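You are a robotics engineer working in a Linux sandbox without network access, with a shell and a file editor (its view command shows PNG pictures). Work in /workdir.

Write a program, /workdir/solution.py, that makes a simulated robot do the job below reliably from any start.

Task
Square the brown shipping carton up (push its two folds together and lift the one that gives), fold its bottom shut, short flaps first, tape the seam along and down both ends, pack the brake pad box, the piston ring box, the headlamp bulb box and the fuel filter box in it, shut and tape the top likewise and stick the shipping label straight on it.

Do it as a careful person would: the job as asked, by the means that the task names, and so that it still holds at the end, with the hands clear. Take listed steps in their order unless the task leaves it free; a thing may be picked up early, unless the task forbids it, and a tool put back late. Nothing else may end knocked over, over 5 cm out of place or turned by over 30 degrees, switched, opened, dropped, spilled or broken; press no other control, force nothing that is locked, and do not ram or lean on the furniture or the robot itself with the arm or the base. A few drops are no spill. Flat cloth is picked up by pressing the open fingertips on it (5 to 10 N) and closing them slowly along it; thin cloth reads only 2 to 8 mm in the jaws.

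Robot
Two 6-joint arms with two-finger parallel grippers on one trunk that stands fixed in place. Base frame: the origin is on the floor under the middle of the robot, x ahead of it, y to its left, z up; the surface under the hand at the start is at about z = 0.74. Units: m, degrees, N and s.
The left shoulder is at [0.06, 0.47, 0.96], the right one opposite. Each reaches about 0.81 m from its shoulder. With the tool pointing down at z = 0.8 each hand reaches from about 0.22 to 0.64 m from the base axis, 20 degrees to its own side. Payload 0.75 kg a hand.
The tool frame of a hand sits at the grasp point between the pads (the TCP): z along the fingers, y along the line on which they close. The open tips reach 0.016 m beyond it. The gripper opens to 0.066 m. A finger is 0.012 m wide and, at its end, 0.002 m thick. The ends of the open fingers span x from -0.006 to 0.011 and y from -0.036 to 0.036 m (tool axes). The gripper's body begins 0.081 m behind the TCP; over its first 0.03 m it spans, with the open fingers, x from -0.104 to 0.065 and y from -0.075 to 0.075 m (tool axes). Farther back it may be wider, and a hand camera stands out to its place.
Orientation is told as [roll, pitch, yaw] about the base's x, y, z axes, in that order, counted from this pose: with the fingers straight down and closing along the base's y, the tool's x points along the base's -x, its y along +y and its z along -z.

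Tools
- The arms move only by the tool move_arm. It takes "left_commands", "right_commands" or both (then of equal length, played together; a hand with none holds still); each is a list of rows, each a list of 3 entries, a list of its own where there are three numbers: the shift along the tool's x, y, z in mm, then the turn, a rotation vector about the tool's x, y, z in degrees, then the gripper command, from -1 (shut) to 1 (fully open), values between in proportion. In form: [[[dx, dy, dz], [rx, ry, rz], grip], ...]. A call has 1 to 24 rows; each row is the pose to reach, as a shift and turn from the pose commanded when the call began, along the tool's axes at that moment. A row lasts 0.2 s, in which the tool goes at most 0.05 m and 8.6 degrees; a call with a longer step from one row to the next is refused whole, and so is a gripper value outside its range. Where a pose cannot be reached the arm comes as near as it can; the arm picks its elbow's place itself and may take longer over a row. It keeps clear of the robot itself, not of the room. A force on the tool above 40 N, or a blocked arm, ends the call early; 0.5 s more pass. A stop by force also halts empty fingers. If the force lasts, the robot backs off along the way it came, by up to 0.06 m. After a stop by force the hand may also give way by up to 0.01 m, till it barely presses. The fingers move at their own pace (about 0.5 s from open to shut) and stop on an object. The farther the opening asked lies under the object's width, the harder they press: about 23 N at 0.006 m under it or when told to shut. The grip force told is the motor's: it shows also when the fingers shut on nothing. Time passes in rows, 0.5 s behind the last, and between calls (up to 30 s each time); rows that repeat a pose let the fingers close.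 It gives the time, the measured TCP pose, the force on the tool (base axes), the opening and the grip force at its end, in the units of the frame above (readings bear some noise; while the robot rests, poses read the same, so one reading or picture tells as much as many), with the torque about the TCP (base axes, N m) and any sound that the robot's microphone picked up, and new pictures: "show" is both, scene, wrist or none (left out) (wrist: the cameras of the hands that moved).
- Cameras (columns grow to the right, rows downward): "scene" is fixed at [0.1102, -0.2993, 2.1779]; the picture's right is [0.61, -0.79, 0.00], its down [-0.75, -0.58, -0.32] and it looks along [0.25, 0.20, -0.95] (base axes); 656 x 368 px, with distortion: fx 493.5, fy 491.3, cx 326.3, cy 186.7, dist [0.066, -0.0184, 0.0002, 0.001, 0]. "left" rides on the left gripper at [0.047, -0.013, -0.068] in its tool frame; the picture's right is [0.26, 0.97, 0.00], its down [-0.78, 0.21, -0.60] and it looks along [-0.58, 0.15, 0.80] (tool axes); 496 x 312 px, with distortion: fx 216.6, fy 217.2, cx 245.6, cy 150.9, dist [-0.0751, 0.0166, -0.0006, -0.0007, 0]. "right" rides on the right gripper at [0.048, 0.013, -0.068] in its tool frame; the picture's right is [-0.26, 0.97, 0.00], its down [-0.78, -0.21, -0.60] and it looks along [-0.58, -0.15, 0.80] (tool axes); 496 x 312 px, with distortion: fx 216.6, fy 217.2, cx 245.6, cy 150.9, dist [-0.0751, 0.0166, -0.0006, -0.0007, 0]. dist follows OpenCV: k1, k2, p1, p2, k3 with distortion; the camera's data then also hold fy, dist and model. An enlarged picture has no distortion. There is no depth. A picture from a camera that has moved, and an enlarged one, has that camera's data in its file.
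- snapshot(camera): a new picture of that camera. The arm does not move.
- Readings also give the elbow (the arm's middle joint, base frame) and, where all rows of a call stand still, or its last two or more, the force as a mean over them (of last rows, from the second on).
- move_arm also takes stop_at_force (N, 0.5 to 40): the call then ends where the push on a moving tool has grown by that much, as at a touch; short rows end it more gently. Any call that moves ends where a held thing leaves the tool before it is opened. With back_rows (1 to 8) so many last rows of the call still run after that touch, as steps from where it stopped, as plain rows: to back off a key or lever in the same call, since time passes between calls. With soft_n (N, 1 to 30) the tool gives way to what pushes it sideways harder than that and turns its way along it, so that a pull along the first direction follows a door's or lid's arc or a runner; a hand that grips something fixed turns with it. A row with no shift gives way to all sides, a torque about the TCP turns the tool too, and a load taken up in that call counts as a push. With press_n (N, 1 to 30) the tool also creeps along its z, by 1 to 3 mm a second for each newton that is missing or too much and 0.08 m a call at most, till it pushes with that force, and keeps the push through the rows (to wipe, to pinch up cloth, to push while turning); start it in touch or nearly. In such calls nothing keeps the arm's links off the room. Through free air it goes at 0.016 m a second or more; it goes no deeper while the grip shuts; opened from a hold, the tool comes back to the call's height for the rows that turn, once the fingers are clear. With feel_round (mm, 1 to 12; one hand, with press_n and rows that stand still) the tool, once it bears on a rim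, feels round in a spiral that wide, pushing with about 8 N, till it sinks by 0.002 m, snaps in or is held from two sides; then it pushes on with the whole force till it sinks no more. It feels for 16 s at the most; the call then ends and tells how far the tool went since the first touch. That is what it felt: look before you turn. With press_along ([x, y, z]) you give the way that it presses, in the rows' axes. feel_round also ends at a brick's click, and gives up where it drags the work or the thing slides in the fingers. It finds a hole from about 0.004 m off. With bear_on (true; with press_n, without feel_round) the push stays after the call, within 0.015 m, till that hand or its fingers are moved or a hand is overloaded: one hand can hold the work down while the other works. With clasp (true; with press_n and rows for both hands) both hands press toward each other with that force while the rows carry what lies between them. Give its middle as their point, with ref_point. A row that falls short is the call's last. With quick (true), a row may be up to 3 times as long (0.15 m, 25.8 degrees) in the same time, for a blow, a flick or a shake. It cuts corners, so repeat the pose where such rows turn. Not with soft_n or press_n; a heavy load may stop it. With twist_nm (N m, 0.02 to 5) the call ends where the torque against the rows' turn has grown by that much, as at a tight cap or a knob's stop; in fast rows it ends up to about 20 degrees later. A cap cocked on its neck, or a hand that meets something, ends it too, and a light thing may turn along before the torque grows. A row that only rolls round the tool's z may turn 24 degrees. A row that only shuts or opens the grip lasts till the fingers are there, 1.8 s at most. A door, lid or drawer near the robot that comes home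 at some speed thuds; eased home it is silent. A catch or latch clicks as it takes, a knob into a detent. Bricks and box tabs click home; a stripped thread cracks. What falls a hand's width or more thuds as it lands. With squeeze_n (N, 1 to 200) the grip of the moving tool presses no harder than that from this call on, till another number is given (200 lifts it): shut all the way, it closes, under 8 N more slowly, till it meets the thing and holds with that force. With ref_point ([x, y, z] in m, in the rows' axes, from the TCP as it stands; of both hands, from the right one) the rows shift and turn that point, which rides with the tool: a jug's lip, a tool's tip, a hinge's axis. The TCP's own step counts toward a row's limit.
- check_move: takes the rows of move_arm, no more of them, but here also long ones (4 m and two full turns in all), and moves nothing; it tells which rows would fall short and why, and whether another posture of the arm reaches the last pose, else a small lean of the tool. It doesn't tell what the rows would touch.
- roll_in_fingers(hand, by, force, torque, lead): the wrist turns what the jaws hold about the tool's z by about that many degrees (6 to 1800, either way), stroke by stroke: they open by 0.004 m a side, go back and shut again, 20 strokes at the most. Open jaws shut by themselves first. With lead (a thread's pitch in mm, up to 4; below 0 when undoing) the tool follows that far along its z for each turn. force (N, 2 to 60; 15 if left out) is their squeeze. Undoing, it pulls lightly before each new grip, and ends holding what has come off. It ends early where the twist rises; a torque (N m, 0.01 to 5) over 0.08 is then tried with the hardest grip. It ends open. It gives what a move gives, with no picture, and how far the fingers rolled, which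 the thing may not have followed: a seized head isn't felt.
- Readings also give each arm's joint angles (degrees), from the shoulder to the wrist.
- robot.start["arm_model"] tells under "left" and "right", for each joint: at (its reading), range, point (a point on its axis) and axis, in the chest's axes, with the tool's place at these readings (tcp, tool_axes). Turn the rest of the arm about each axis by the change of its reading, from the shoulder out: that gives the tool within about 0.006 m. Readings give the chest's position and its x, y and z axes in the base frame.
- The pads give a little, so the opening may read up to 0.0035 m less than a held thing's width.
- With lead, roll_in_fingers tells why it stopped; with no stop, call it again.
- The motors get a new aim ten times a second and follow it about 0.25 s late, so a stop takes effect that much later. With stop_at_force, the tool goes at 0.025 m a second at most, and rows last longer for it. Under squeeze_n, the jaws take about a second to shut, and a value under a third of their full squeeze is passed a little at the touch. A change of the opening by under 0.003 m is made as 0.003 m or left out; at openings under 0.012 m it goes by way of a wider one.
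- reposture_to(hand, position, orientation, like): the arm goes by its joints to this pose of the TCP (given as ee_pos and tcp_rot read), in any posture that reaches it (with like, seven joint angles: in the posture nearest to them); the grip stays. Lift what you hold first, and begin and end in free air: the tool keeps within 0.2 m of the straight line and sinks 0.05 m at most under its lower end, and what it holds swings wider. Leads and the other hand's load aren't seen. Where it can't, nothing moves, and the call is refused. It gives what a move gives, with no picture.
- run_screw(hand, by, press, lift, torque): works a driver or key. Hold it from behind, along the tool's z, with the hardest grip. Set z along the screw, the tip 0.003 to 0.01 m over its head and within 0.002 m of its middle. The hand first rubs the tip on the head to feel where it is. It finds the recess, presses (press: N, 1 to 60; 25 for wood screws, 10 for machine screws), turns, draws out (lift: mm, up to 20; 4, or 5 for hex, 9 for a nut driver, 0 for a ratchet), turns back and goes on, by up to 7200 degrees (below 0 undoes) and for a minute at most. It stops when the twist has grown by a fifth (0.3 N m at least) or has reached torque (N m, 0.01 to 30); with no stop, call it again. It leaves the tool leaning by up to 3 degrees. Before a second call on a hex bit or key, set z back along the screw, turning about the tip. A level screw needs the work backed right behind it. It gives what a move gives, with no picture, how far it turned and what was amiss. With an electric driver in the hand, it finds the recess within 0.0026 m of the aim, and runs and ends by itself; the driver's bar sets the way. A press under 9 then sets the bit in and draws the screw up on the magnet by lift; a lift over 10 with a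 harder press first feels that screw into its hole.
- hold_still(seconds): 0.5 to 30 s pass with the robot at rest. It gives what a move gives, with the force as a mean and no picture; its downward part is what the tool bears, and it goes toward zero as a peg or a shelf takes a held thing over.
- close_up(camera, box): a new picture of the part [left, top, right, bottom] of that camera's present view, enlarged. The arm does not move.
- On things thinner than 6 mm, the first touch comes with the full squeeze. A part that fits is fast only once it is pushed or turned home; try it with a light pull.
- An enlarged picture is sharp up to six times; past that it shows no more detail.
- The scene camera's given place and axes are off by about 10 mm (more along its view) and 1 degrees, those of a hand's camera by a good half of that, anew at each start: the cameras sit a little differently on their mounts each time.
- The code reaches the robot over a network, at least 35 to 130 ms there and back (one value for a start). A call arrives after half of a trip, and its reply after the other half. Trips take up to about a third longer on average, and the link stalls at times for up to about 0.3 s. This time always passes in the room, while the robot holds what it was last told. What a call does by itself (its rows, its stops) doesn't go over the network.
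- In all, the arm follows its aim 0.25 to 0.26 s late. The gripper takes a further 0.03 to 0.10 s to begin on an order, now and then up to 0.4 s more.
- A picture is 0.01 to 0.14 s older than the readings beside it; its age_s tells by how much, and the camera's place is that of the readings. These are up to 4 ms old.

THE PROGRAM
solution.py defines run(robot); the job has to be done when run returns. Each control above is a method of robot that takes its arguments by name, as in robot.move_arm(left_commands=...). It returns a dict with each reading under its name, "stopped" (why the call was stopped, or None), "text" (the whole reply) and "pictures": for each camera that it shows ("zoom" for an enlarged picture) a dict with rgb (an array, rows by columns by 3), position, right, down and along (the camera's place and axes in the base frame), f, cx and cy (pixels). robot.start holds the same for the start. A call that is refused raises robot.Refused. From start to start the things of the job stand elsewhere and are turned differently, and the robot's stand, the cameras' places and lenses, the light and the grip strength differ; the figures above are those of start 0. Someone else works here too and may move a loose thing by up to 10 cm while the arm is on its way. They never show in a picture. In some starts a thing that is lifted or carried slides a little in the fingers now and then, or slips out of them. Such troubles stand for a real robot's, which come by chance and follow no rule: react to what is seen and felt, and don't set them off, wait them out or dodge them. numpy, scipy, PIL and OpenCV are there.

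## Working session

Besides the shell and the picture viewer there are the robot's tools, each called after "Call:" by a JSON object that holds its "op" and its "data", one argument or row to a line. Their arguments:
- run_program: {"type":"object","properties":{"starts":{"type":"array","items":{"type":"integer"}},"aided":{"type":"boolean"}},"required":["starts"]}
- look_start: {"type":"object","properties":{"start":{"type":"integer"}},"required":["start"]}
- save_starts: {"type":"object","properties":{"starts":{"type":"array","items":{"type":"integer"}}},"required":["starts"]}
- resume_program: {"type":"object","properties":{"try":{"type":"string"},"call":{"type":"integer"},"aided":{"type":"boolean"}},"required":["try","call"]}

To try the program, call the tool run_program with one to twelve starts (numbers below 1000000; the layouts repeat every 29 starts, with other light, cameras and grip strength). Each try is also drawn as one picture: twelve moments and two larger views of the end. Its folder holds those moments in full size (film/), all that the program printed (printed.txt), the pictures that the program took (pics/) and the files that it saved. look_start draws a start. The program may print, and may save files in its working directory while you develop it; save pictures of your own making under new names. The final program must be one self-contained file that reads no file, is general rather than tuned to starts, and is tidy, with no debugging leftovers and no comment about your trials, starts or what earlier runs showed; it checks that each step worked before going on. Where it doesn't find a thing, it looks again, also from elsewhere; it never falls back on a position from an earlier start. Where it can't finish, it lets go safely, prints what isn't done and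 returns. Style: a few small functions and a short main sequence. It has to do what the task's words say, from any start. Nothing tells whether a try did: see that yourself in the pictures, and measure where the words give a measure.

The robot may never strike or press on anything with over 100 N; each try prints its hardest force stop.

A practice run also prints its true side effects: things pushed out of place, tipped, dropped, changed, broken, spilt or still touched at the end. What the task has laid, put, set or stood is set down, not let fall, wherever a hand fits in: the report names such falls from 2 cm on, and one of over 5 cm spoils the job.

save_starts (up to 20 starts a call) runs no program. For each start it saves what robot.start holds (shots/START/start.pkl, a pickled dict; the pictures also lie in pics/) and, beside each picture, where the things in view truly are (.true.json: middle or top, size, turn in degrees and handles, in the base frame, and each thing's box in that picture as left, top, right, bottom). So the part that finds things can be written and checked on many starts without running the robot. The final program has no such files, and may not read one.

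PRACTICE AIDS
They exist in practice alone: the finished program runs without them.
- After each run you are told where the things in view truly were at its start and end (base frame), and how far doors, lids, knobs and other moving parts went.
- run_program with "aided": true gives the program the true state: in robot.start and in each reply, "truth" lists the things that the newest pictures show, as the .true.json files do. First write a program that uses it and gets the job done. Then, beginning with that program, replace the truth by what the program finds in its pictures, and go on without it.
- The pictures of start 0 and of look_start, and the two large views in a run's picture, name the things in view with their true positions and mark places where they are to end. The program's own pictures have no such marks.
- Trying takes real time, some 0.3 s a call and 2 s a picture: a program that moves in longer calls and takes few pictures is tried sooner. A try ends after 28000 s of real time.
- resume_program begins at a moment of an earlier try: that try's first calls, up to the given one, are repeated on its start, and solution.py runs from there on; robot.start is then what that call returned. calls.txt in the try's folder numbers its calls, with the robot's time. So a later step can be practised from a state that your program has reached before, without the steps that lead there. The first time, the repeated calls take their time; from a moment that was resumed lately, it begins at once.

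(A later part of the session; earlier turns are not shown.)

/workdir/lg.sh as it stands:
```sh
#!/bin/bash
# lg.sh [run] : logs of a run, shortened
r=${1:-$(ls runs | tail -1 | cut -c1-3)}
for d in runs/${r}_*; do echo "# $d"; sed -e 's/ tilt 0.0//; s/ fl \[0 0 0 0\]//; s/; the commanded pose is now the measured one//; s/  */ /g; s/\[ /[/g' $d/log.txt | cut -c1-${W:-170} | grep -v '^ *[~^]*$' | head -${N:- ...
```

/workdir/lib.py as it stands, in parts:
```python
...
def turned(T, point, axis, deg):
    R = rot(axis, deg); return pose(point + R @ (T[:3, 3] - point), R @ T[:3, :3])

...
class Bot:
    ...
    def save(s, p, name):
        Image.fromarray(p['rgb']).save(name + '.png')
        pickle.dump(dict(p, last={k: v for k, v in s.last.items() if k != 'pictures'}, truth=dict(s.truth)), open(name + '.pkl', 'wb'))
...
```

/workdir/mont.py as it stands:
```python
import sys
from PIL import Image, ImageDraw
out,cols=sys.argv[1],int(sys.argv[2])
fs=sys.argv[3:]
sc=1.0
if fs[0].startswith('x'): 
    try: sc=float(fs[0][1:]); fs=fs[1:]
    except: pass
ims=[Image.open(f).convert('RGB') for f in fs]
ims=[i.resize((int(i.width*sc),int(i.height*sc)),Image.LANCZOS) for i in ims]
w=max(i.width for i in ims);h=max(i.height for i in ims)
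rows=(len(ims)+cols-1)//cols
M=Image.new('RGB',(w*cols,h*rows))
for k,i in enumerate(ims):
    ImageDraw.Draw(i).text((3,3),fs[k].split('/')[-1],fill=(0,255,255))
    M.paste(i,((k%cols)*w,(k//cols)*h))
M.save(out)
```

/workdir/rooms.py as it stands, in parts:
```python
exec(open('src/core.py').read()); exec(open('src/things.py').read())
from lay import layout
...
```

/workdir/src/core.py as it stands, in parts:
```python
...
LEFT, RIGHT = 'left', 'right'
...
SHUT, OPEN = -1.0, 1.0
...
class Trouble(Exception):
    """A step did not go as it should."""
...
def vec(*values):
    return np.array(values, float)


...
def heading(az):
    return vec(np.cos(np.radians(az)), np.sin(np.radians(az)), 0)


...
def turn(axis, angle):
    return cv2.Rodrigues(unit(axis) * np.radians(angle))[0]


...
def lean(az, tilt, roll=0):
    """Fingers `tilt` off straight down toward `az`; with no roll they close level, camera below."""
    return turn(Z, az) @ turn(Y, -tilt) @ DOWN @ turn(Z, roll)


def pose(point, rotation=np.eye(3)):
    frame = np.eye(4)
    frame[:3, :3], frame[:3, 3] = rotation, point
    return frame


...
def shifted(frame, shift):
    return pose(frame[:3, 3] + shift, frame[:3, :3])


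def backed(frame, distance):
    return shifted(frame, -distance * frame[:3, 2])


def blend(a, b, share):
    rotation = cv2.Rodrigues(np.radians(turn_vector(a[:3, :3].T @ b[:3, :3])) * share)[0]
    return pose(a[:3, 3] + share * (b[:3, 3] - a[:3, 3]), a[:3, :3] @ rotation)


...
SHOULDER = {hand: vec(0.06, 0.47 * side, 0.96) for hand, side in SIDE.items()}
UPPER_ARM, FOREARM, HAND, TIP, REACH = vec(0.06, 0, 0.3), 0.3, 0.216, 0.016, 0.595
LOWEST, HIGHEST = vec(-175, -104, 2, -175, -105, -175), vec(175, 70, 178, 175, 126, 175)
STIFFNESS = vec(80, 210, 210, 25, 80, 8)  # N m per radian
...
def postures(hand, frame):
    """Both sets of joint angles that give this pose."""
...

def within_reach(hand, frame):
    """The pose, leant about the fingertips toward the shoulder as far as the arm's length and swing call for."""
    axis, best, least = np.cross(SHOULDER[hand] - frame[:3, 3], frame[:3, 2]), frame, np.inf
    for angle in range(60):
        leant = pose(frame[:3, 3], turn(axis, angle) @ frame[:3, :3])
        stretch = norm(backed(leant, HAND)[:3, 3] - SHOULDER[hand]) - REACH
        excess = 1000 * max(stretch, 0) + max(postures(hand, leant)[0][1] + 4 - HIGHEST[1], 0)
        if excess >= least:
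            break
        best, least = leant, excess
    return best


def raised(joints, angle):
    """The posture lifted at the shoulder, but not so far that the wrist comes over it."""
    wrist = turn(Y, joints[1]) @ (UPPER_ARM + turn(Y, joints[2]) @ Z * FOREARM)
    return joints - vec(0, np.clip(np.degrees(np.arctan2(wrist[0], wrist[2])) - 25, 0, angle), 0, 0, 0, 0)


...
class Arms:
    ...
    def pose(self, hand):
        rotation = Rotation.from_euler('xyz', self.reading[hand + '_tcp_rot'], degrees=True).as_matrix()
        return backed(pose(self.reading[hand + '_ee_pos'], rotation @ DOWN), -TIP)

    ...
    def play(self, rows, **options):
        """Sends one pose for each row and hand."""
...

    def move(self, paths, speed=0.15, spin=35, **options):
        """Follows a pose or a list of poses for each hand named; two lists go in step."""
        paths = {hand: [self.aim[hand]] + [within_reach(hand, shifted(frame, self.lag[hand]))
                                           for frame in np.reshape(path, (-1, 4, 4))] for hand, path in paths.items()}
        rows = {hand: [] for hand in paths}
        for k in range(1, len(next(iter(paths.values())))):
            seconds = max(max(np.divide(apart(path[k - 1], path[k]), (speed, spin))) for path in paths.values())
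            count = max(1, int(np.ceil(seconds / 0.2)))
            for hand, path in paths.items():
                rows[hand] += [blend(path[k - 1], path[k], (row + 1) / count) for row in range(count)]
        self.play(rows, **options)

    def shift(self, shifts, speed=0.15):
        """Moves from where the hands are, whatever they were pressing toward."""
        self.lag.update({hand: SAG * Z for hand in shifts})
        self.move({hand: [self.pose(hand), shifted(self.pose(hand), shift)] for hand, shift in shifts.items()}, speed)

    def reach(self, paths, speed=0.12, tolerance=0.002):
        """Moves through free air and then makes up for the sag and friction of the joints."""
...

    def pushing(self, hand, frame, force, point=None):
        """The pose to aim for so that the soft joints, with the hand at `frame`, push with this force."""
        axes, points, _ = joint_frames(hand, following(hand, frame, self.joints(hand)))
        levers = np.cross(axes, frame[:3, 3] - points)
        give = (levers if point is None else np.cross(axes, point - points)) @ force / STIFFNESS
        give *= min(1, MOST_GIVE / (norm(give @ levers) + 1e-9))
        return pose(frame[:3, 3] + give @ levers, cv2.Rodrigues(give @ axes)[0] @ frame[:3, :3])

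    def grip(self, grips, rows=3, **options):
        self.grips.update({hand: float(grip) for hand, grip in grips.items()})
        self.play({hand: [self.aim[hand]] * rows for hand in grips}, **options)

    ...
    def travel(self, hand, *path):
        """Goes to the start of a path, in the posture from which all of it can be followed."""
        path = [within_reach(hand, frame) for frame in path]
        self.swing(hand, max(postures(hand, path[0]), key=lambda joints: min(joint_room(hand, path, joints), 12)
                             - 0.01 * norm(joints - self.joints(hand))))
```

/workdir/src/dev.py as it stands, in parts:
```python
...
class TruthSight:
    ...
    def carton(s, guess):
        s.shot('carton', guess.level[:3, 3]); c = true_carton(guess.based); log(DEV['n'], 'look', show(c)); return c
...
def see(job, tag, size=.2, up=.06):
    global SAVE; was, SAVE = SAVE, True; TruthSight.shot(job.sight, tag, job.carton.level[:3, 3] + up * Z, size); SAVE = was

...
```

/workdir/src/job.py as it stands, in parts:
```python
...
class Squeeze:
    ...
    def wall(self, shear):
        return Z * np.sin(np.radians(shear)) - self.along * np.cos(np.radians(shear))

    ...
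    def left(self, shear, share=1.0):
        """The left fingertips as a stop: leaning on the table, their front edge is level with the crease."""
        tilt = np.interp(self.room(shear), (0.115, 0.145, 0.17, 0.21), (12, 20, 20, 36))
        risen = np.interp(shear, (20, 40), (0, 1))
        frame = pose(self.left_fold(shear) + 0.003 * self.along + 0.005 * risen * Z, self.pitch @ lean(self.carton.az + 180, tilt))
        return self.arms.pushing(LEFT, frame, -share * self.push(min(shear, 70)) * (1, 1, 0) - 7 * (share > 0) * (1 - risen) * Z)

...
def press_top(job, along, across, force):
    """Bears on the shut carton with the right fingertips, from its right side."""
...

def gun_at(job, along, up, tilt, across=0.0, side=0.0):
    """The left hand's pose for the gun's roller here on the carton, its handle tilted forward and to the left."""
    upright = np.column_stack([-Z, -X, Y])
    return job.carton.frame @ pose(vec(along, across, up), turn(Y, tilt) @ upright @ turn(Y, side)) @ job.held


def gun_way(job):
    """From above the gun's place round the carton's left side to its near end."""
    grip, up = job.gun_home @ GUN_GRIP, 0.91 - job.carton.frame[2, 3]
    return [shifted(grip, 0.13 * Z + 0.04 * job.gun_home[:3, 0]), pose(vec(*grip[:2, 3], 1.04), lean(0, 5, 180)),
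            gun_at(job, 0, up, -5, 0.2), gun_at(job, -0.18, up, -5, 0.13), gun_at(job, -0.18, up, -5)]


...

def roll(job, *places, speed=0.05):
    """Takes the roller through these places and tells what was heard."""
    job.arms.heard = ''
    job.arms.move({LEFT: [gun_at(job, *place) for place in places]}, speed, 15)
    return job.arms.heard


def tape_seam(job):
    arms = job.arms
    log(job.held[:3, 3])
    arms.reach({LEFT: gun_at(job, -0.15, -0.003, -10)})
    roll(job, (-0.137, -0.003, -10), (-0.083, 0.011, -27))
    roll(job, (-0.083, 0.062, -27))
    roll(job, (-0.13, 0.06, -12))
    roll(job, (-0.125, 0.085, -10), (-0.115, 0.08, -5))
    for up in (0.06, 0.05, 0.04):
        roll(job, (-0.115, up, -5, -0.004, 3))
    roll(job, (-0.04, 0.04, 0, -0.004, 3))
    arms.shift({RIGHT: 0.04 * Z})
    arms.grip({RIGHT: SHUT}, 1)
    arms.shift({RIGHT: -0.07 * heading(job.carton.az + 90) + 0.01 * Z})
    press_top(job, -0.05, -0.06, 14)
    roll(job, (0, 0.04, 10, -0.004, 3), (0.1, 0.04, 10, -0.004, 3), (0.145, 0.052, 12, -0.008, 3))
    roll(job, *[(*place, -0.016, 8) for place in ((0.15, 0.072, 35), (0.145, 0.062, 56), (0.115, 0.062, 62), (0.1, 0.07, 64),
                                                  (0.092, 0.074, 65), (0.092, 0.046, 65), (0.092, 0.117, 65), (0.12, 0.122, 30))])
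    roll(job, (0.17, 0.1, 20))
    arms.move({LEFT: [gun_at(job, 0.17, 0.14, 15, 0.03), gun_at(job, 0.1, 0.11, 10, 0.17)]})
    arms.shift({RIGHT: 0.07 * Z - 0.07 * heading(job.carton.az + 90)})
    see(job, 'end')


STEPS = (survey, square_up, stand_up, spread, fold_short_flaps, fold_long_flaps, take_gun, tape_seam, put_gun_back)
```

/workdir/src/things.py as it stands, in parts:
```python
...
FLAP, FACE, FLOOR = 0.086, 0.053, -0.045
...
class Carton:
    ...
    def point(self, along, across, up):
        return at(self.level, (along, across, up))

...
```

```bash
cd /workdir
python3 - <<'E'
c=open('src/core.py').read()
old=c[c.index('def within_reach('):c.index('def raised(')]
c=c.replace(old,'''def within_reach(hand, frame, pivot=None):
    """The pose, leant toward the shoulder about the fingertips or a pivot as far as the arm's length and swing call for."""
    pivot = frame[:3, 3] if pivot is None else pivot
    axis, best, least = np.cross(SHOULDER[hand] - pivot, pivot - backed(frame, HAND)[:3, 3]), frame, np.inf
    for angle in range(60):
        leant = turned(frame, pivot, axis, angle)
        stretch = norm(backed(leant, HAND)[:3, 3] - SHOULDER[hand]) - REACH
        excess = 1000 * max(stretch, 0) + max(postures(hand, leant)[0][1] + 4 - HIGHEST[1], 0)
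        if excess >= least:
            break
        best, least = leant, excess
    return best


''').replace('''def blend(''','''def turned(frame, pivot, axis, angle):
    return pose(pivot, turn(axis, angle)) @ shifted(frame, -pivot)


def blend(''').replace("def move(self, paths, speed=0.15, spin=35, **options):","def move(self, paths, speed=0.15, spin=35):").replace("        self.play(rows, **options)\n","        self.play(rows)\n")
open('src/core.py','w').write(c)
j=open('src/job.py').read()
old=j[j.index('def gun_at('):j.index('def gun_way(')]
j=j.replace(old,'''def gun_at(job, along, up, tilt, across=0.0, side=0.0, push=0 * Z):
    """The left hand's pose for the gun's roller here on the carton, its handle tilted forward and to the left."""
    arms, frame = job.arms, job.carton.frame
    gun = frame @ pose(vec(along, across, up), turn(Y, tilt) @ np.column_stack([-Z, -X, Y]) @ turn(Y, side))
    hand = arms.pushing(LEFT, within_reach(LEFT, gun @ job.held, gun[:3, 3]), frame[:3, :3] @ push, gun[:3, 3])
    return within_reach(LEFT, shifted(hand, arms.lag[LEFT]), gun[:3, 3]) - pose(arms.lag[LEFT]) + np.eye(4)


''').replace("within_reach(LEFT, shifted(hand, arms.lag[LEFT]), gun[:3, 3]) - pose(arms.lag[LEFT]) + np.eye(4)","shifted(within_reach(LEFT, shifted(hand, arms.lag[LEFT]), gun[:3, 3]), -arms.lag[LEFT])")
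j=j[:j.index('def roll(')]
j+='''def roll(job, *frames, speed=0.05):
    """Takes the gun through these poses of the hand and tells whether tape was heard to come off."""
    job.arms.heard = ''
    job.arms.move({LEFT: list(frames)}, speed, 15)
    return 'rip' in job.arms.heard


def tape_wall(job, on_wall, pushes, first, last):
    """Presses the roller on an end wall, harder until the tape takes, and runs it up to the edge."""
    for push in pushes[:-1]:
        if roll(job, on_wall(first, push), on_wall(first - 0.018, push), on_wall(first, push)):
            break
    else:
        raise Trouble('the tape did not take on an end wall')
    push += pushes[1] - pushes[0]
    roll(job, on_wall(first - 0.018, push), on_wall(last, push), on_wall(last, 0))


def tape_near_wall(job):
    """The gun hangs along this wall, so a turn of the wrist does the pressing."""
    def on_wall(up, swing):
        frame = gun_at(job, -0.137, up, -12, -0.004)
        return turned(frame, frame[:3, 3], heading(job.carton.az + 90), -swing)

    job.arms.reach({LEFT: gun_at(job, -0.15, 0.012, -12)}, tolerance=0.004)
    tape_wall(job, on_wall, range(11, 28, 4), 0.012, 0.052)
    roll(job, gun_at(job, -0.14, 0.088, -10), gun_at(job, -0.118, 0.082, -3))


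def tape_top(job, first, last):
    def on_top(along, force):
        return gun_at(job, along, FACE + 0.012, np.interp(along, (-0.04, 0), (0, 12)), 0.003, 3, -force * Z)

    if not roll(job, *(on_top(along, 12) for along in np.linspace(first, last, 6))):
        raise Trouble('the tape did not take on the seam')


def tape_far_wall(job):
    """The gun swings over in the air and is drawn back against the wall."""
    def on_wall(up, force):
        return gun_at(job, 0.13, up, 65, 0, 6, -force * X)

    roll(job, gun_at(job, 0.12, 0.08, 12), gun_at(job, 0.155, 0.075, 25), gun_at(job, 0.15, 0.02, 65, 0, 6))
    tape_wall(job, on_wall, range(6, 19, 3), 0, 0.052)
    roll(job, gun_at(job, 0.16, 0.07, 65), gun_at(job, 0.19, 0.14, 30), speed=0.1)


def tape_seam(job):
    arms = job.arms
    tape_near_wall(job)
    tape_top(job, -0.118, -0.04)
    arms.shift({RIGHT: 0.04 * Z})
    arms.grip({RIGHT: SHUT}, 1)
    arms.shift({RIGHT: -0.07 * heading(job.carton.az + 90) + 0.01 * Z})
    press_top(job, -0.05, -0.06, 14)
    tape_top(job, -0.04, 0.115)
    tape_far_wall(job)
    arms.move({LEFT: [gun_at(job, 0.17, 0.14, 15, 0.03), gun_at(job, 0.1, 0.11, 10, 0.17)]})
    arms.shift({RIGHT: 0.07 * Z})
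    see(job, 'end')


STEPS = (survey, square_up, stand_up, spread, fold_short_flaps, fold_long_flaps, take_gun, tape_seam, put_gun_back)
'''
open('src/job.py','w').write(j)
E
cat > x5.py <<'E'

def wall_views(job):
    arms, c = job.arms, job.carton
    arms.shift({RIGHT: -0.1 * heading(c.az + 90)})
    f = pose(c.point(.2, .09, .05), lean(c.az - 125, 45)); arms.travel(LEFT, f)
    Image.fromarray(arms.robot.snapshot(camera='left')['pictures']['left']['rgb']).save('far.png'); see(job, 'top')
STEPS += (wall_views,)
E
./b.py -r 82 7 -v tape_seam -c 7 -x x5.py
```

```text
resume 082_start17 call 201
```

Call:
{"op": "resume_program", "data": {
  "try": "082_start17",
  "call": 201,
  "aided": true
}}

```text
start 17: the program ran to its end; ended at 274 s after 23 calls; force stops 0; side effects: spares carton back bottom is still touched; spares carton front bottom is still touched; tape gun is still touched; picture: runs/085_start17/film.png
truly, at the start (base frame, m): brake pad box middle [0.406, -0.43, 0.764], turned 56.0 degrees; brown shipping carton inside top [0.426, 0.155, 0.828], turned -94.0 degrees; piston ring box middle [0.492, -0.48, 0.76], turned 63.0 degrees; headlamp bulb box middle [0.481, -0.3, 0.769], turned 61.0 degrees; fuel filter box middle [0.568, -0.35, 0.768], turned 58.0 degrees; shipping label middle [0.539, 0.524, 0.824], turned -90.0 degrees; brown shipping carton back bottom flap middle [0.364, -0.011, 0.752], turned to 0.0 degrees (shut 90.0, open 0.0); brown shipping carton front bottom flap middle [0.377, 0.159, 0.742], turned to 0.0 degrees (shut 90.0, open 0.0); brown shipping carton left bottom flap middle [0.383, 0.193, 0.749], turned to 0.0 degrees (shut 90.0, open 0.0); brown shipping carton back wall middle [0.458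, -0.018, 0.752], turned to 178.0 degrees (shut 90.0, open 0.0); brown shipping carton left wall middle [0.473, 0.187, 0.749], turned to 2.0 degrees (shut 90.0, open 0.0); brown shipping carton back top flap middle [0.551, -0.024, 0.752], turned to 0.0 degrees (shut 90.0, open 0.0); spares board middle [0.492, -0.381, 0.75], turned -30.0 degrees; brown shipping carton left top flap middle [0.562, 0.18, 0.749], turned to 0.0 degrees (shut 90.0, open 0.0); brown shipping carton front top flap middle [0.564, 0.145, 0.742], turned to 0.0 degrees (shut 90.0, open 0.0)
truly, at the end (base frame, m): brake pad box middle [0.406, -0.43, 0.764], turned 56.0 degrees; brown shipping carton inside top [0.393, 0.031, 0.921], turned -142.0 degrees; piston ring box middle [0.492, -0.48, 0.76], turned 63.0 degrees; headlamp bulb box middle [0.481, -0.3, 0.769], turned 61.0 degrees; fuel filter box middle [0.568, -0.35, 0.768], turned 58.0 degrees; shipping label middle [0.539, 0.524, 0.824], turned -90.0 degrees; brown shipping carton left bottom flap middle [0.452, 0.079, 0.923], turned to 90.2 degrees (shut 90.0, open 0.0); brown shipping carton front bottom flap middle [0.366, 0.066, 0.927], turned to 90.3 degrees (shut 90.0, open 0.0); brown shipping carton back bottom flap middle [0.415, -0.007, 0.927], turned to 90.3 degrees (shut 90.0, open 0.0); red tape gun middle [0.261, -0.045, 1.065], turned -151.0 degrees; brown shipping carton back wall middle [0.442, -0.04, 0.876], turned to 92.1 degrees (shut 90.0, open 0.0); brown shipping carton right bottom flap middle [0.33, -0.02, 0.923], turned to 90.2 degrees (shut 90.0, open 0.0); brown shipping carton right wall middle [0.295, -0.046, 0.876], turned to 87.9 degrees (shut 90.0, open 0.0); brown shipping carton right top flap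 middle [0.295, -0.046, 0.787], turned to -0.0 degrees (shut 90.0, open 0.0); carton leaflet middle [0.814, 0.058, 0.873], turned -87.0 degrees; tape board middle [0.479, 0.442, 0.75], turned -90.0 degrees
truly, parts that move: brown shipping carton back bottom flap turns from 90 (shut) to 0 (open) degrees: 0 at the start, 0 to 90.3 on the way, 90.3 at the end; brown shipping carton front bottom flap turns from 90 (shut) to 0 (open) degrees: 0 at the start, 0 to 90.3 on the way, 90.3 at the end; brown shipping carton left bottom flap turns from 90 (shut) to 0 (open) degrees: 0 at the start, 0 to 90.2 on the way, 90.2 at the end; brown shipping carton back wall turns from 90 (shut) to 0 (open) degrees: 178 at the start, 92.1 to 178 on the way, 92.1 at the end; brown shipping carton left wall turns from 90 (shut) to 0 (open) degrees: 2 at the start, 2 to 2 on the way, 2 at the end; brown shipping carton back top flap turns from 90 (shut) to 0 (open) degrees: 0 at the start, 0 to 0 on the way, 0 at the end; brown shipping carton left top flap turns from 90 (shut) to 0 (open) degrees: 0 at the start, 0 to 0 on the way, 0 at the end; brown shipping carton front top flap turns from 90 (shut) to 0 (open) degrees: 0 at the start, 0 to 0 on the way, 0 at the end
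```

```bash
cd /workdir && W=200 ./lg.sh; python3 mont.py v/a.png 2 runs/085*/far.png runs/085*/*top.png
```

```text
# runs/085_start17
== 7 tape_seam call 202 t=255.5
 206 reached L [-231 -17 188] F[0 -1 -8] g22 R [59 11 55] F[0 0 19] g65 (0.391,0.029) az 38 sh 88 GUN [-147 9 12] lean -13 side -2 piv 42 tw 1 
 208 L [-236 -12 198] F[4 9 -8] g22 GUN [-133 6 29] lean -19 side -0 piv 42 tw 0 rip
 210 L [-235 -12 207] F[4 9 -10] g22 GUN [-134 5 37] lean -18 side 0 piv 42 tw -0 
 212 L [-217 -20 238] F[8 10 -10] g22 GUN [-97 -2 81] lean -26 side -0 piv 43 tw 0 rip
 214 L [-224 -23 232] F[-8 -11 0] g22 (0.390,0.030) az 38 sh 88 GUN [-142 0 53] lean -12 side -1 piv 42 tw 0 
 216 L [-191 -22 273] F[-7 -14 4] g22 GUN [-130 1 88] lean -6 side -1 piv 43 tw 0 
 218 L [-172 -23 274] F[-6 -13 2] g22 (0.391,0.030) az 38 sh 88 GUN [-122 0 86] lean -3 side -1 piv 43 tw -0 
 220 L [-164 -3 228] F[-6 -12 0] g22 GUN [-134 28 38] lean 4 side -3 piv 43 tw 0 
 222 L [-132 2 231] F[-9 -10 0] g23 GUN [-134 32 39] lean 13 side -3 piv 43 tw -3 
 224 L [-127 2 231] F[-11 -11 -1] g23 GUN [-133 30 39] lean 14 side -3 piv 44 tw -3 
Traceback (most recent call last):
 File "solution.py", line 996, in run
 try: step(job)
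 File "solution.py", line 830, in tape_seam
 tape_top(job, -0.118, -0.04)
 File "solution.py", line 814, in tape_top
 raise Trouble('the tape did not take on the seam')
<run_path>.Trouble: the tape did not take on the seam
== end call 224 t 274.2Traceback (most recent call last):
  File "/workdir/mont.py", line 9, in <module>
    ims=[Image.open(f).convert('RGB') for f in fs]
         ~~~~~~~~~~^^^
    fp = builtins.open(filename, "rb")
FileNotFoundError: [Errno 2] No such file or directory: 'runs/085*/far.png'
```

```bash
cd /workdir && python3 - <<'E'
c=open('src/core.py').read()
c=c.replace('''    def pushing(self, hand, frame, force, point=None):
        """The pose to aim for so that the soft joints, with the hand at `frame`, push with this force."""''','''    def pushing(self, hand, frame, force):
        """The pose to aim for so that the soft joints push with this force at `frame`."""''').replace("give = (levers if point is None else np.cross(axes, point - points)) @ force / STIFFNESS","give = levers @ force / STIFFNESS")
open('src/core.py','w').write(c)
j=open('src/job.py').read()
old=j[j.index('def gun_at('):j.index('def gun_way(')]
j=j.replace(old,'''def gun_at(job, along, up, tilt, across=0.0, side=0.0):
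    """The left hand's pose for the gun's roller here on the carton, its handle tilted forward and to the left."""
    lag, upright = job.arms.lag[LEFT], np.column_stack([-Z, -X, Y])
    gun = shifted(job.carton.frame @ pose(vec(along, across, up), turn(Y, tilt) @ upright @ turn(Y, side)), lag)
    return shifted(within_reach(LEFT, gun @ job.held, gun[:3, 3]), -lag)


''')
old=j[j.index('def roll('):j.index('def tape_seam(')]
j=j.replace(old,'''def roll(job, *places, speed=0.05):
    """Takes the roller through these places and tells whether tape was heard to come off.

    The arm is soft, so a place inside the carton stands for a push on it."""
    job.arms.heard = ''
    job.arms.move({LEFT: [gun_at(job, *place) for place in places]}, speed, 15)
    return 'rip' in job.arms.heard


def tape_wall(job, on_wall, lowest):
    """Presses the roller on an end wall, harder until the tape takes, and runs it up over the edge."""
    for depth in np.arange(0.028, 0.08, 0.012):
        if roll(job, *(on_wall(lowest + up, depth) for up in (0.018, 0, 0.018))):
            roll(job, on_wall(lowest, depth + 0.012), on_wall(0.07, depth + 0.012))
            return
    raise Trouble('the tape did not take on an end wall')


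def tape_near_wall(job):
    """The gun hangs along this wall, so a turn of the wrist does the pressing."""
    job.arms.reach({LEFT: gun_at(job, -0.15, 0.005, -12)}, tolerance=0.004)
    tape_wall(job, lambda up, depth: (depth - 0.137, up + 0.2 * depth, -12 - 300 * depth, -0.004), -0.012)
    roll(job, (-0.105, 0.09, -10), (-0.105, 0.062, -3))


def tape_top(job, first, last):
    def on_top(along):
        return along, np.interp(along, (-0.1, 0.1), (0.035, 0.02)), np.interp(along, (-0.04, 0), (0, 12)), 0.004, 3

    if not roll(job, *map(on_top, np.linspace(first, last, 6))):
        raise Trouble('the tape did not take on the seam')


def tape_far_wall(job):
    """The gun swings over in the air and is drawn back against the wall."""
    roll(job, (0.115, 0.08, 12), (0.155, 0.075, 25), (0.15, 0.015, 65, 0, 6))
    tape_wall(job, lambda up, depth: (0.13 - depth, up, 65, 0, 6), -0.022)
    roll(job, (0.11, 0.11, 60), (0.19, 0.15, 30), speed=0.1)


''').replace("tape_top(job, -0.118, -0.04)","tape_top(job, -0.105, -0.04)").replace("tape_top(job, -0.04, 0.115)","tape_top(job, -0.04, 0.112)")
open('src/job.py','w').write(j)
E
./b.py -r 82 7 -v tape_seam -c 7 -x x5.py
```

```text
resume 082_start17 call 201
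```

Call:
{"op": "resume_program", "data": {
  "try": "082_start17",
  "call": 201,
  "aided": true
}}

```text
start 17: the program ran to its end; ended at 343 s after 83 calls; force stops 0; side effects: none; picture: runs/086_start17/film.png
truly, at the start (base frame, m): brake pad box middle [0.406, -0.43, 0.764], turned 56.0 degrees; brown shipping carton inside top [0.426, 0.155, 0.828], turned -94.0 degrees; piston ring box middle [0.492, -0.48, 0.76], turned 63.0 degrees; headlamp bulb box middle [0.481, -0.3, 0.769], turned 61.0 degrees; fuel filter box middle [0.568, -0.35, 0.768], turned 58.0 degrees; shipping label middle [0.539, 0.524, 0.824], turned -90.0 degrees; brown shipping carton back bottom flap middle [0.364, -0.011, 0.752], turned to 0.0 degrees (shut 90.0, open 0.0); brown shipping carton front bottom flap middle [0.377, 0.159, 0.742], turned to 0.0 degrees (shut 90.0, open 0.0); brown shipping carton left bottom flap middle [0.383, 0.193, 0.749], turned to 0.0 degrees (shut 90.0, open 0.0); brown shipping carton back wall middle [0.458, -0.018, 0.752], turned to 178.0 degrees (shut 90.0, open 0.0); brown shipping carton left wall middle [0.473, 0.187, 0.749], turned to 2.0 degrees (shut 90.0, open 0.0); brown shipping carton back top flap middle [0.551, -0.024, 0.752], turned to 0.0 degrees (shut 90.0, open 0.0); spares board middle [0.492, -0.381, 0.75], turned -30.0 degrees; brown shipping carton left top flap middle [0.562, 0.18, 0.749], turned to 0.0 degrees (shut 90.0, open 0.0); brown shipping carton front top flap middle [0.564, 0.145, 0.742], turned to 0.0 degrees (shut 90.0, open 0.0)
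truly, at the end (base frame, m): brown shipping carton middle [0.339, 0.1, 0.876], turned -142.0 degrees; brake pad box middle [0.406, -0.43, 0.764], turned 56.0 degrees; brown shipping carton inside top [0.393, 0.032, 0.921], turned -142.0 degrees; piston ring box middle [0.492, -0.48, 0.76], turned 63.0 degrees; headlamp bulb box middle [0.481, -0.3, 0.769], turned 61.0 degrees; shipping label middle [0.539, 0.524, 0.824], turned -90.0 degrees; brown shipping carton left wall middle [0.486, 0.105, 0.876], turned to 88.0 degrees (shut 90.0, open 0.0); brown shipping carton left bottom flap middle [0.451, 0.08, 0.923], turned to 90.1 degrees (shut 90.0, open 0.0); brown shipping carton back bottom flap middle [0.415, -0.006, 0.927], turned to 90.3 degrees (shut 90.0, open 0.0); brown shipping carton back wall middle [0.442, -0.04, 0.876], turned to 92.0 degrees (shut 90.0, open 0.0); brown shipping carton right bottom flap middle [0.329, -0.02, 0.923], turned to 90.2 degrees (shut 90.0, open 0.0); brown shipping carton left top flap middle [0.486, 0.105, 0.787], turned to -0.0 degrees (shut 90.0, open 0.0); brown shipping carton front bottom flap middle [0.366, 0.066, 0.927], turned to 90.2 degrees (shut 90.0, open 0.0); red tape gun middle [0.483, 0.378, 0.778], turned -3.0 degrees; brown shipping carton right wall middle [0.295, -0.045, 0.876], turned to 88.0 degrees (shut 90.0, open 0.0); brown shipping carton front top flap middle [0.34, 0.099, 0.783], turned to 1.3 degrees (shut 90.0, open 0.0)
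truly, parts that move: brown shipping carton back bottom flap turns from 90 (shut) to 0 (open) degrees: 0 at the start, 0 to 90.3 on the way, 90.3 at the end; brown shipping carton front bottom flap turns from 90 (shut) to 0 (open) degrees: 0 at the start, 0 to 90.3 on the way, 90.2 at the end; brown shipping carton left bottom flap turns from 90 (shut) to 0 (open) degrees: 0 at the start, 0 to 90.2 on the way, 90.1 at the end; brown shipping carton back wall turns from 90 (shut) to 0 (open) degrees: 178 at the start, 92 to 178 on the way, 92 at the end; brown shipping carton left wall turns from 90 (shut) to 0 (open) degrees: 2 at the start, 2 to 88 on the way, 88 at the end; brown shipping carton back top flap turns from 90 (shut) to 0 (open) degrees: 0 at the start, -0.1 to 0 on the way, -0.1 at the end; brown shipping carton left top flap turns from 90 (shut) to 0 (open) degrees: 0 at the start, 0 to 0 on the way, -0 at the end; brown shipping carton front top flap turns from 90 (shut) to 0 (open) degrees: 0 at the start, 0 to 1.3 on the way, 1.3 at the end
```

```bash
cd /workdir && W=200 ./lg.sh; python3 mont.py v/a.png 2 runs/086*/far.png runs/086*/*top.png 2>&1 | tail -1
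```

```text
# runs/086_start17
== 7 tape_seam call 202 t=255.5
 206 reached L [-231 -18 181] F[0 -1 -8] g22 R [59 11 55] F[0 0 19] g65 (0.391,0.029) az 38 sh 88 GUN [-145 7 6] lean -13 side -2 piv 42 tw 1 
 208 L [-230 -14 189] F[2 7 -8] g22 GUN [-136 3 16] lean -16 side 0 piv 43 tw -0 
 210 L [-233 -11 187] F[2 8 -9] g22 GUN [-135 5 16] lean -17 side 1 piv 43 tw -1 rip
 212 L [-234 -11 201] F[3 9 -9] g23 GUN [-136 1 29] lean -17 side 2 piv 43 tw -4 rip
 214 L [-211 -19 249] F[7 10 -9] g22 (0.390,0.030) az 38 sh 88 GUN [-92 -4 89] lean -25 side 1 piv 43 tw -1 rip
 216 L [-177 -22 269] F[-7 -13 3] g22 (0.391,0.030) az 38 sh 88 GUN [-109 -1 84] lean -8 side -1 piv 43 tw -0 
 218 L [-160 -21 255] F[-6 -13 2] g22 GUN [-109 -1 66] lean -3 side -0 piv 44 tw -0 
 220 L [-127 -3 257] F[-4 -7 9] g22 GUN [-85 -1 65] lean 0 side 5 piv 43 tw 1 rip
 222 L [-89 -3 257] F[-3 -5 9] g22 GUN [-49 -4 65] lean 1 side 6 piv 43 tw 0 rip
 224 R [59 10 96] F[-9 -1 -3] g66 (0.391,0.029) az 38 sh 88 GUN [-49 -4 65] lean 1 side 6 piv 43 tw 0 
 226 GUN [-49 -4 65] lean 1 side 6 piv 43 tw 0 
 228 R [60 -63 97] F[12 0 0] g0 GUN [-49 -4 65] lean 1 side 6 piv 43 tw 0 
 231 reached R [-50 -59 68] F[9 -1 -1] g0 GUN [-48 -3 65] lean 1 side 6 piv 43 tw 0 
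 233 R [-56 -63 56] F[-5 -2 20] g0 (0.391,0.030) az 38 sh 88 GUN [-48 -3 65] lean 1 side 6 piv 43 tw 0 
 235 L [-35 -4 258] F[-1 -7 10] g22 GUN [-23 -3 65] lean 9 side 5 piv 43 tw 1 rip
 237 L [24 -2 256] F[-1 2 3] g22 GUN [17 -5 65] lean 14 side 6 piv 44 tw 0 rip
 239 L [74 -3 254] F[-3 5 5] g22 GUN [62 -5 66] lean 15 side 6 piv 44 tw 0 rip
 241 L [103 -4 254] F[-2 5 4] g22 GUN [92 -7 65] lean 15 side 7 piv 44 tw 0 rip
 243 L [115 -17 293] F[-3 9 -11] g22 GUN [109 -2 104] lean 13 side 1 piv 44 tw 0 
 245 L [182 -16 285] F[-7 9 -10] g22 GUN [144 0 102] lean 23 side 1 piv 44 tw 0 
 247 L [231 -12 250] F[-2 2 -3] g22 GUN [149 -3 81] lean 38 side 3 piv 44 tw -0 
 249 L [271 -6 198] F[-2 0 -1] g22 GUN [150 -7 61] lean 52 side 7 piv 45 tw -0 
 251 L [306 2 148] F[-9 9 -5] g22 GUN [156 -5 47] lean 66 side 8 piv 45 tw -0 
 253 L [280 9 110] F[12 -6 -6] g22 GUN [138 -8 1] lean 63 side 11 piv 46 tw 2 snap, rip
 255 L [277 9 111] F[7 -3 -8] g22 GUN [139 -8 -2] lean 61 side 11 piv 46 tw 3 
 257 L [268 9 130] F[5 -1 -9] g23 GUN [138 -8 7] lean 57 side 11 piv 46 tw 5 
 259 L [246 -2 185] F[1 -2 -7] g23 GUN [108 -9 69] lean 60 side 9 piv 46 tw 5 rip
 261 L [260 -7 279] F[13 -14 1] g23 (0.390,0.031) az 38 sh 88 GUN [162 -8 124] lean 44 side 7 piv 45 tw 5 
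 263 L [255 8 337] F[2 -2 -6] g23 GUN [209 -4 156] lean 26 side 10 piv 44 tw 4 snap
 265 L [125 104 331] F[4 -6 1] g22 GUN [125 108 140] lean 11 side 4 piv 47 tw 2 
 267 L [95 151 324] F[3 -4 0] g22 GUN [102 157 134] lean 9 side 4 piv 46 tw 3 
 269 R [-56 -62 121] F[1 1 -3] g0 (0.391,0.030) az 38 sh 88 GUN [99 158 133] lean 10 side 4 piv 47 tw 2 
== 8 put_gun_back call 271 t=318.8
== 9 wall_views call 279 t=336.0
== end call 284 t 342.7
```

```bash
cd /workdir; ls; wc -l src/*.py
```

```text
__pycache__
b.py
br.py
dry.py
dry2.py
dryhooks.py
e1.py
e10.py
e11.py
e12.py
e13.py
e14.py
e15.py
e16.py
e17.py
e18.py
e19.py
e2.py
e20.py
e21.py
e3.py
e4.py
e5.py
e6.py
e7.py
e8.py
e9.py
k1.py
k2.py
lay.py
lg.sh
lib.py
mk.sh
mont.py
pics
rect.py
rooms.py
runs
shots
solution.py
src
start0
v
x1.py
x2.py
x3.py
x4.py
x5.py
  338 src/core.py
  153 src/dev.py
  433 src/job.py
   63 src/things.py
  987 total
```

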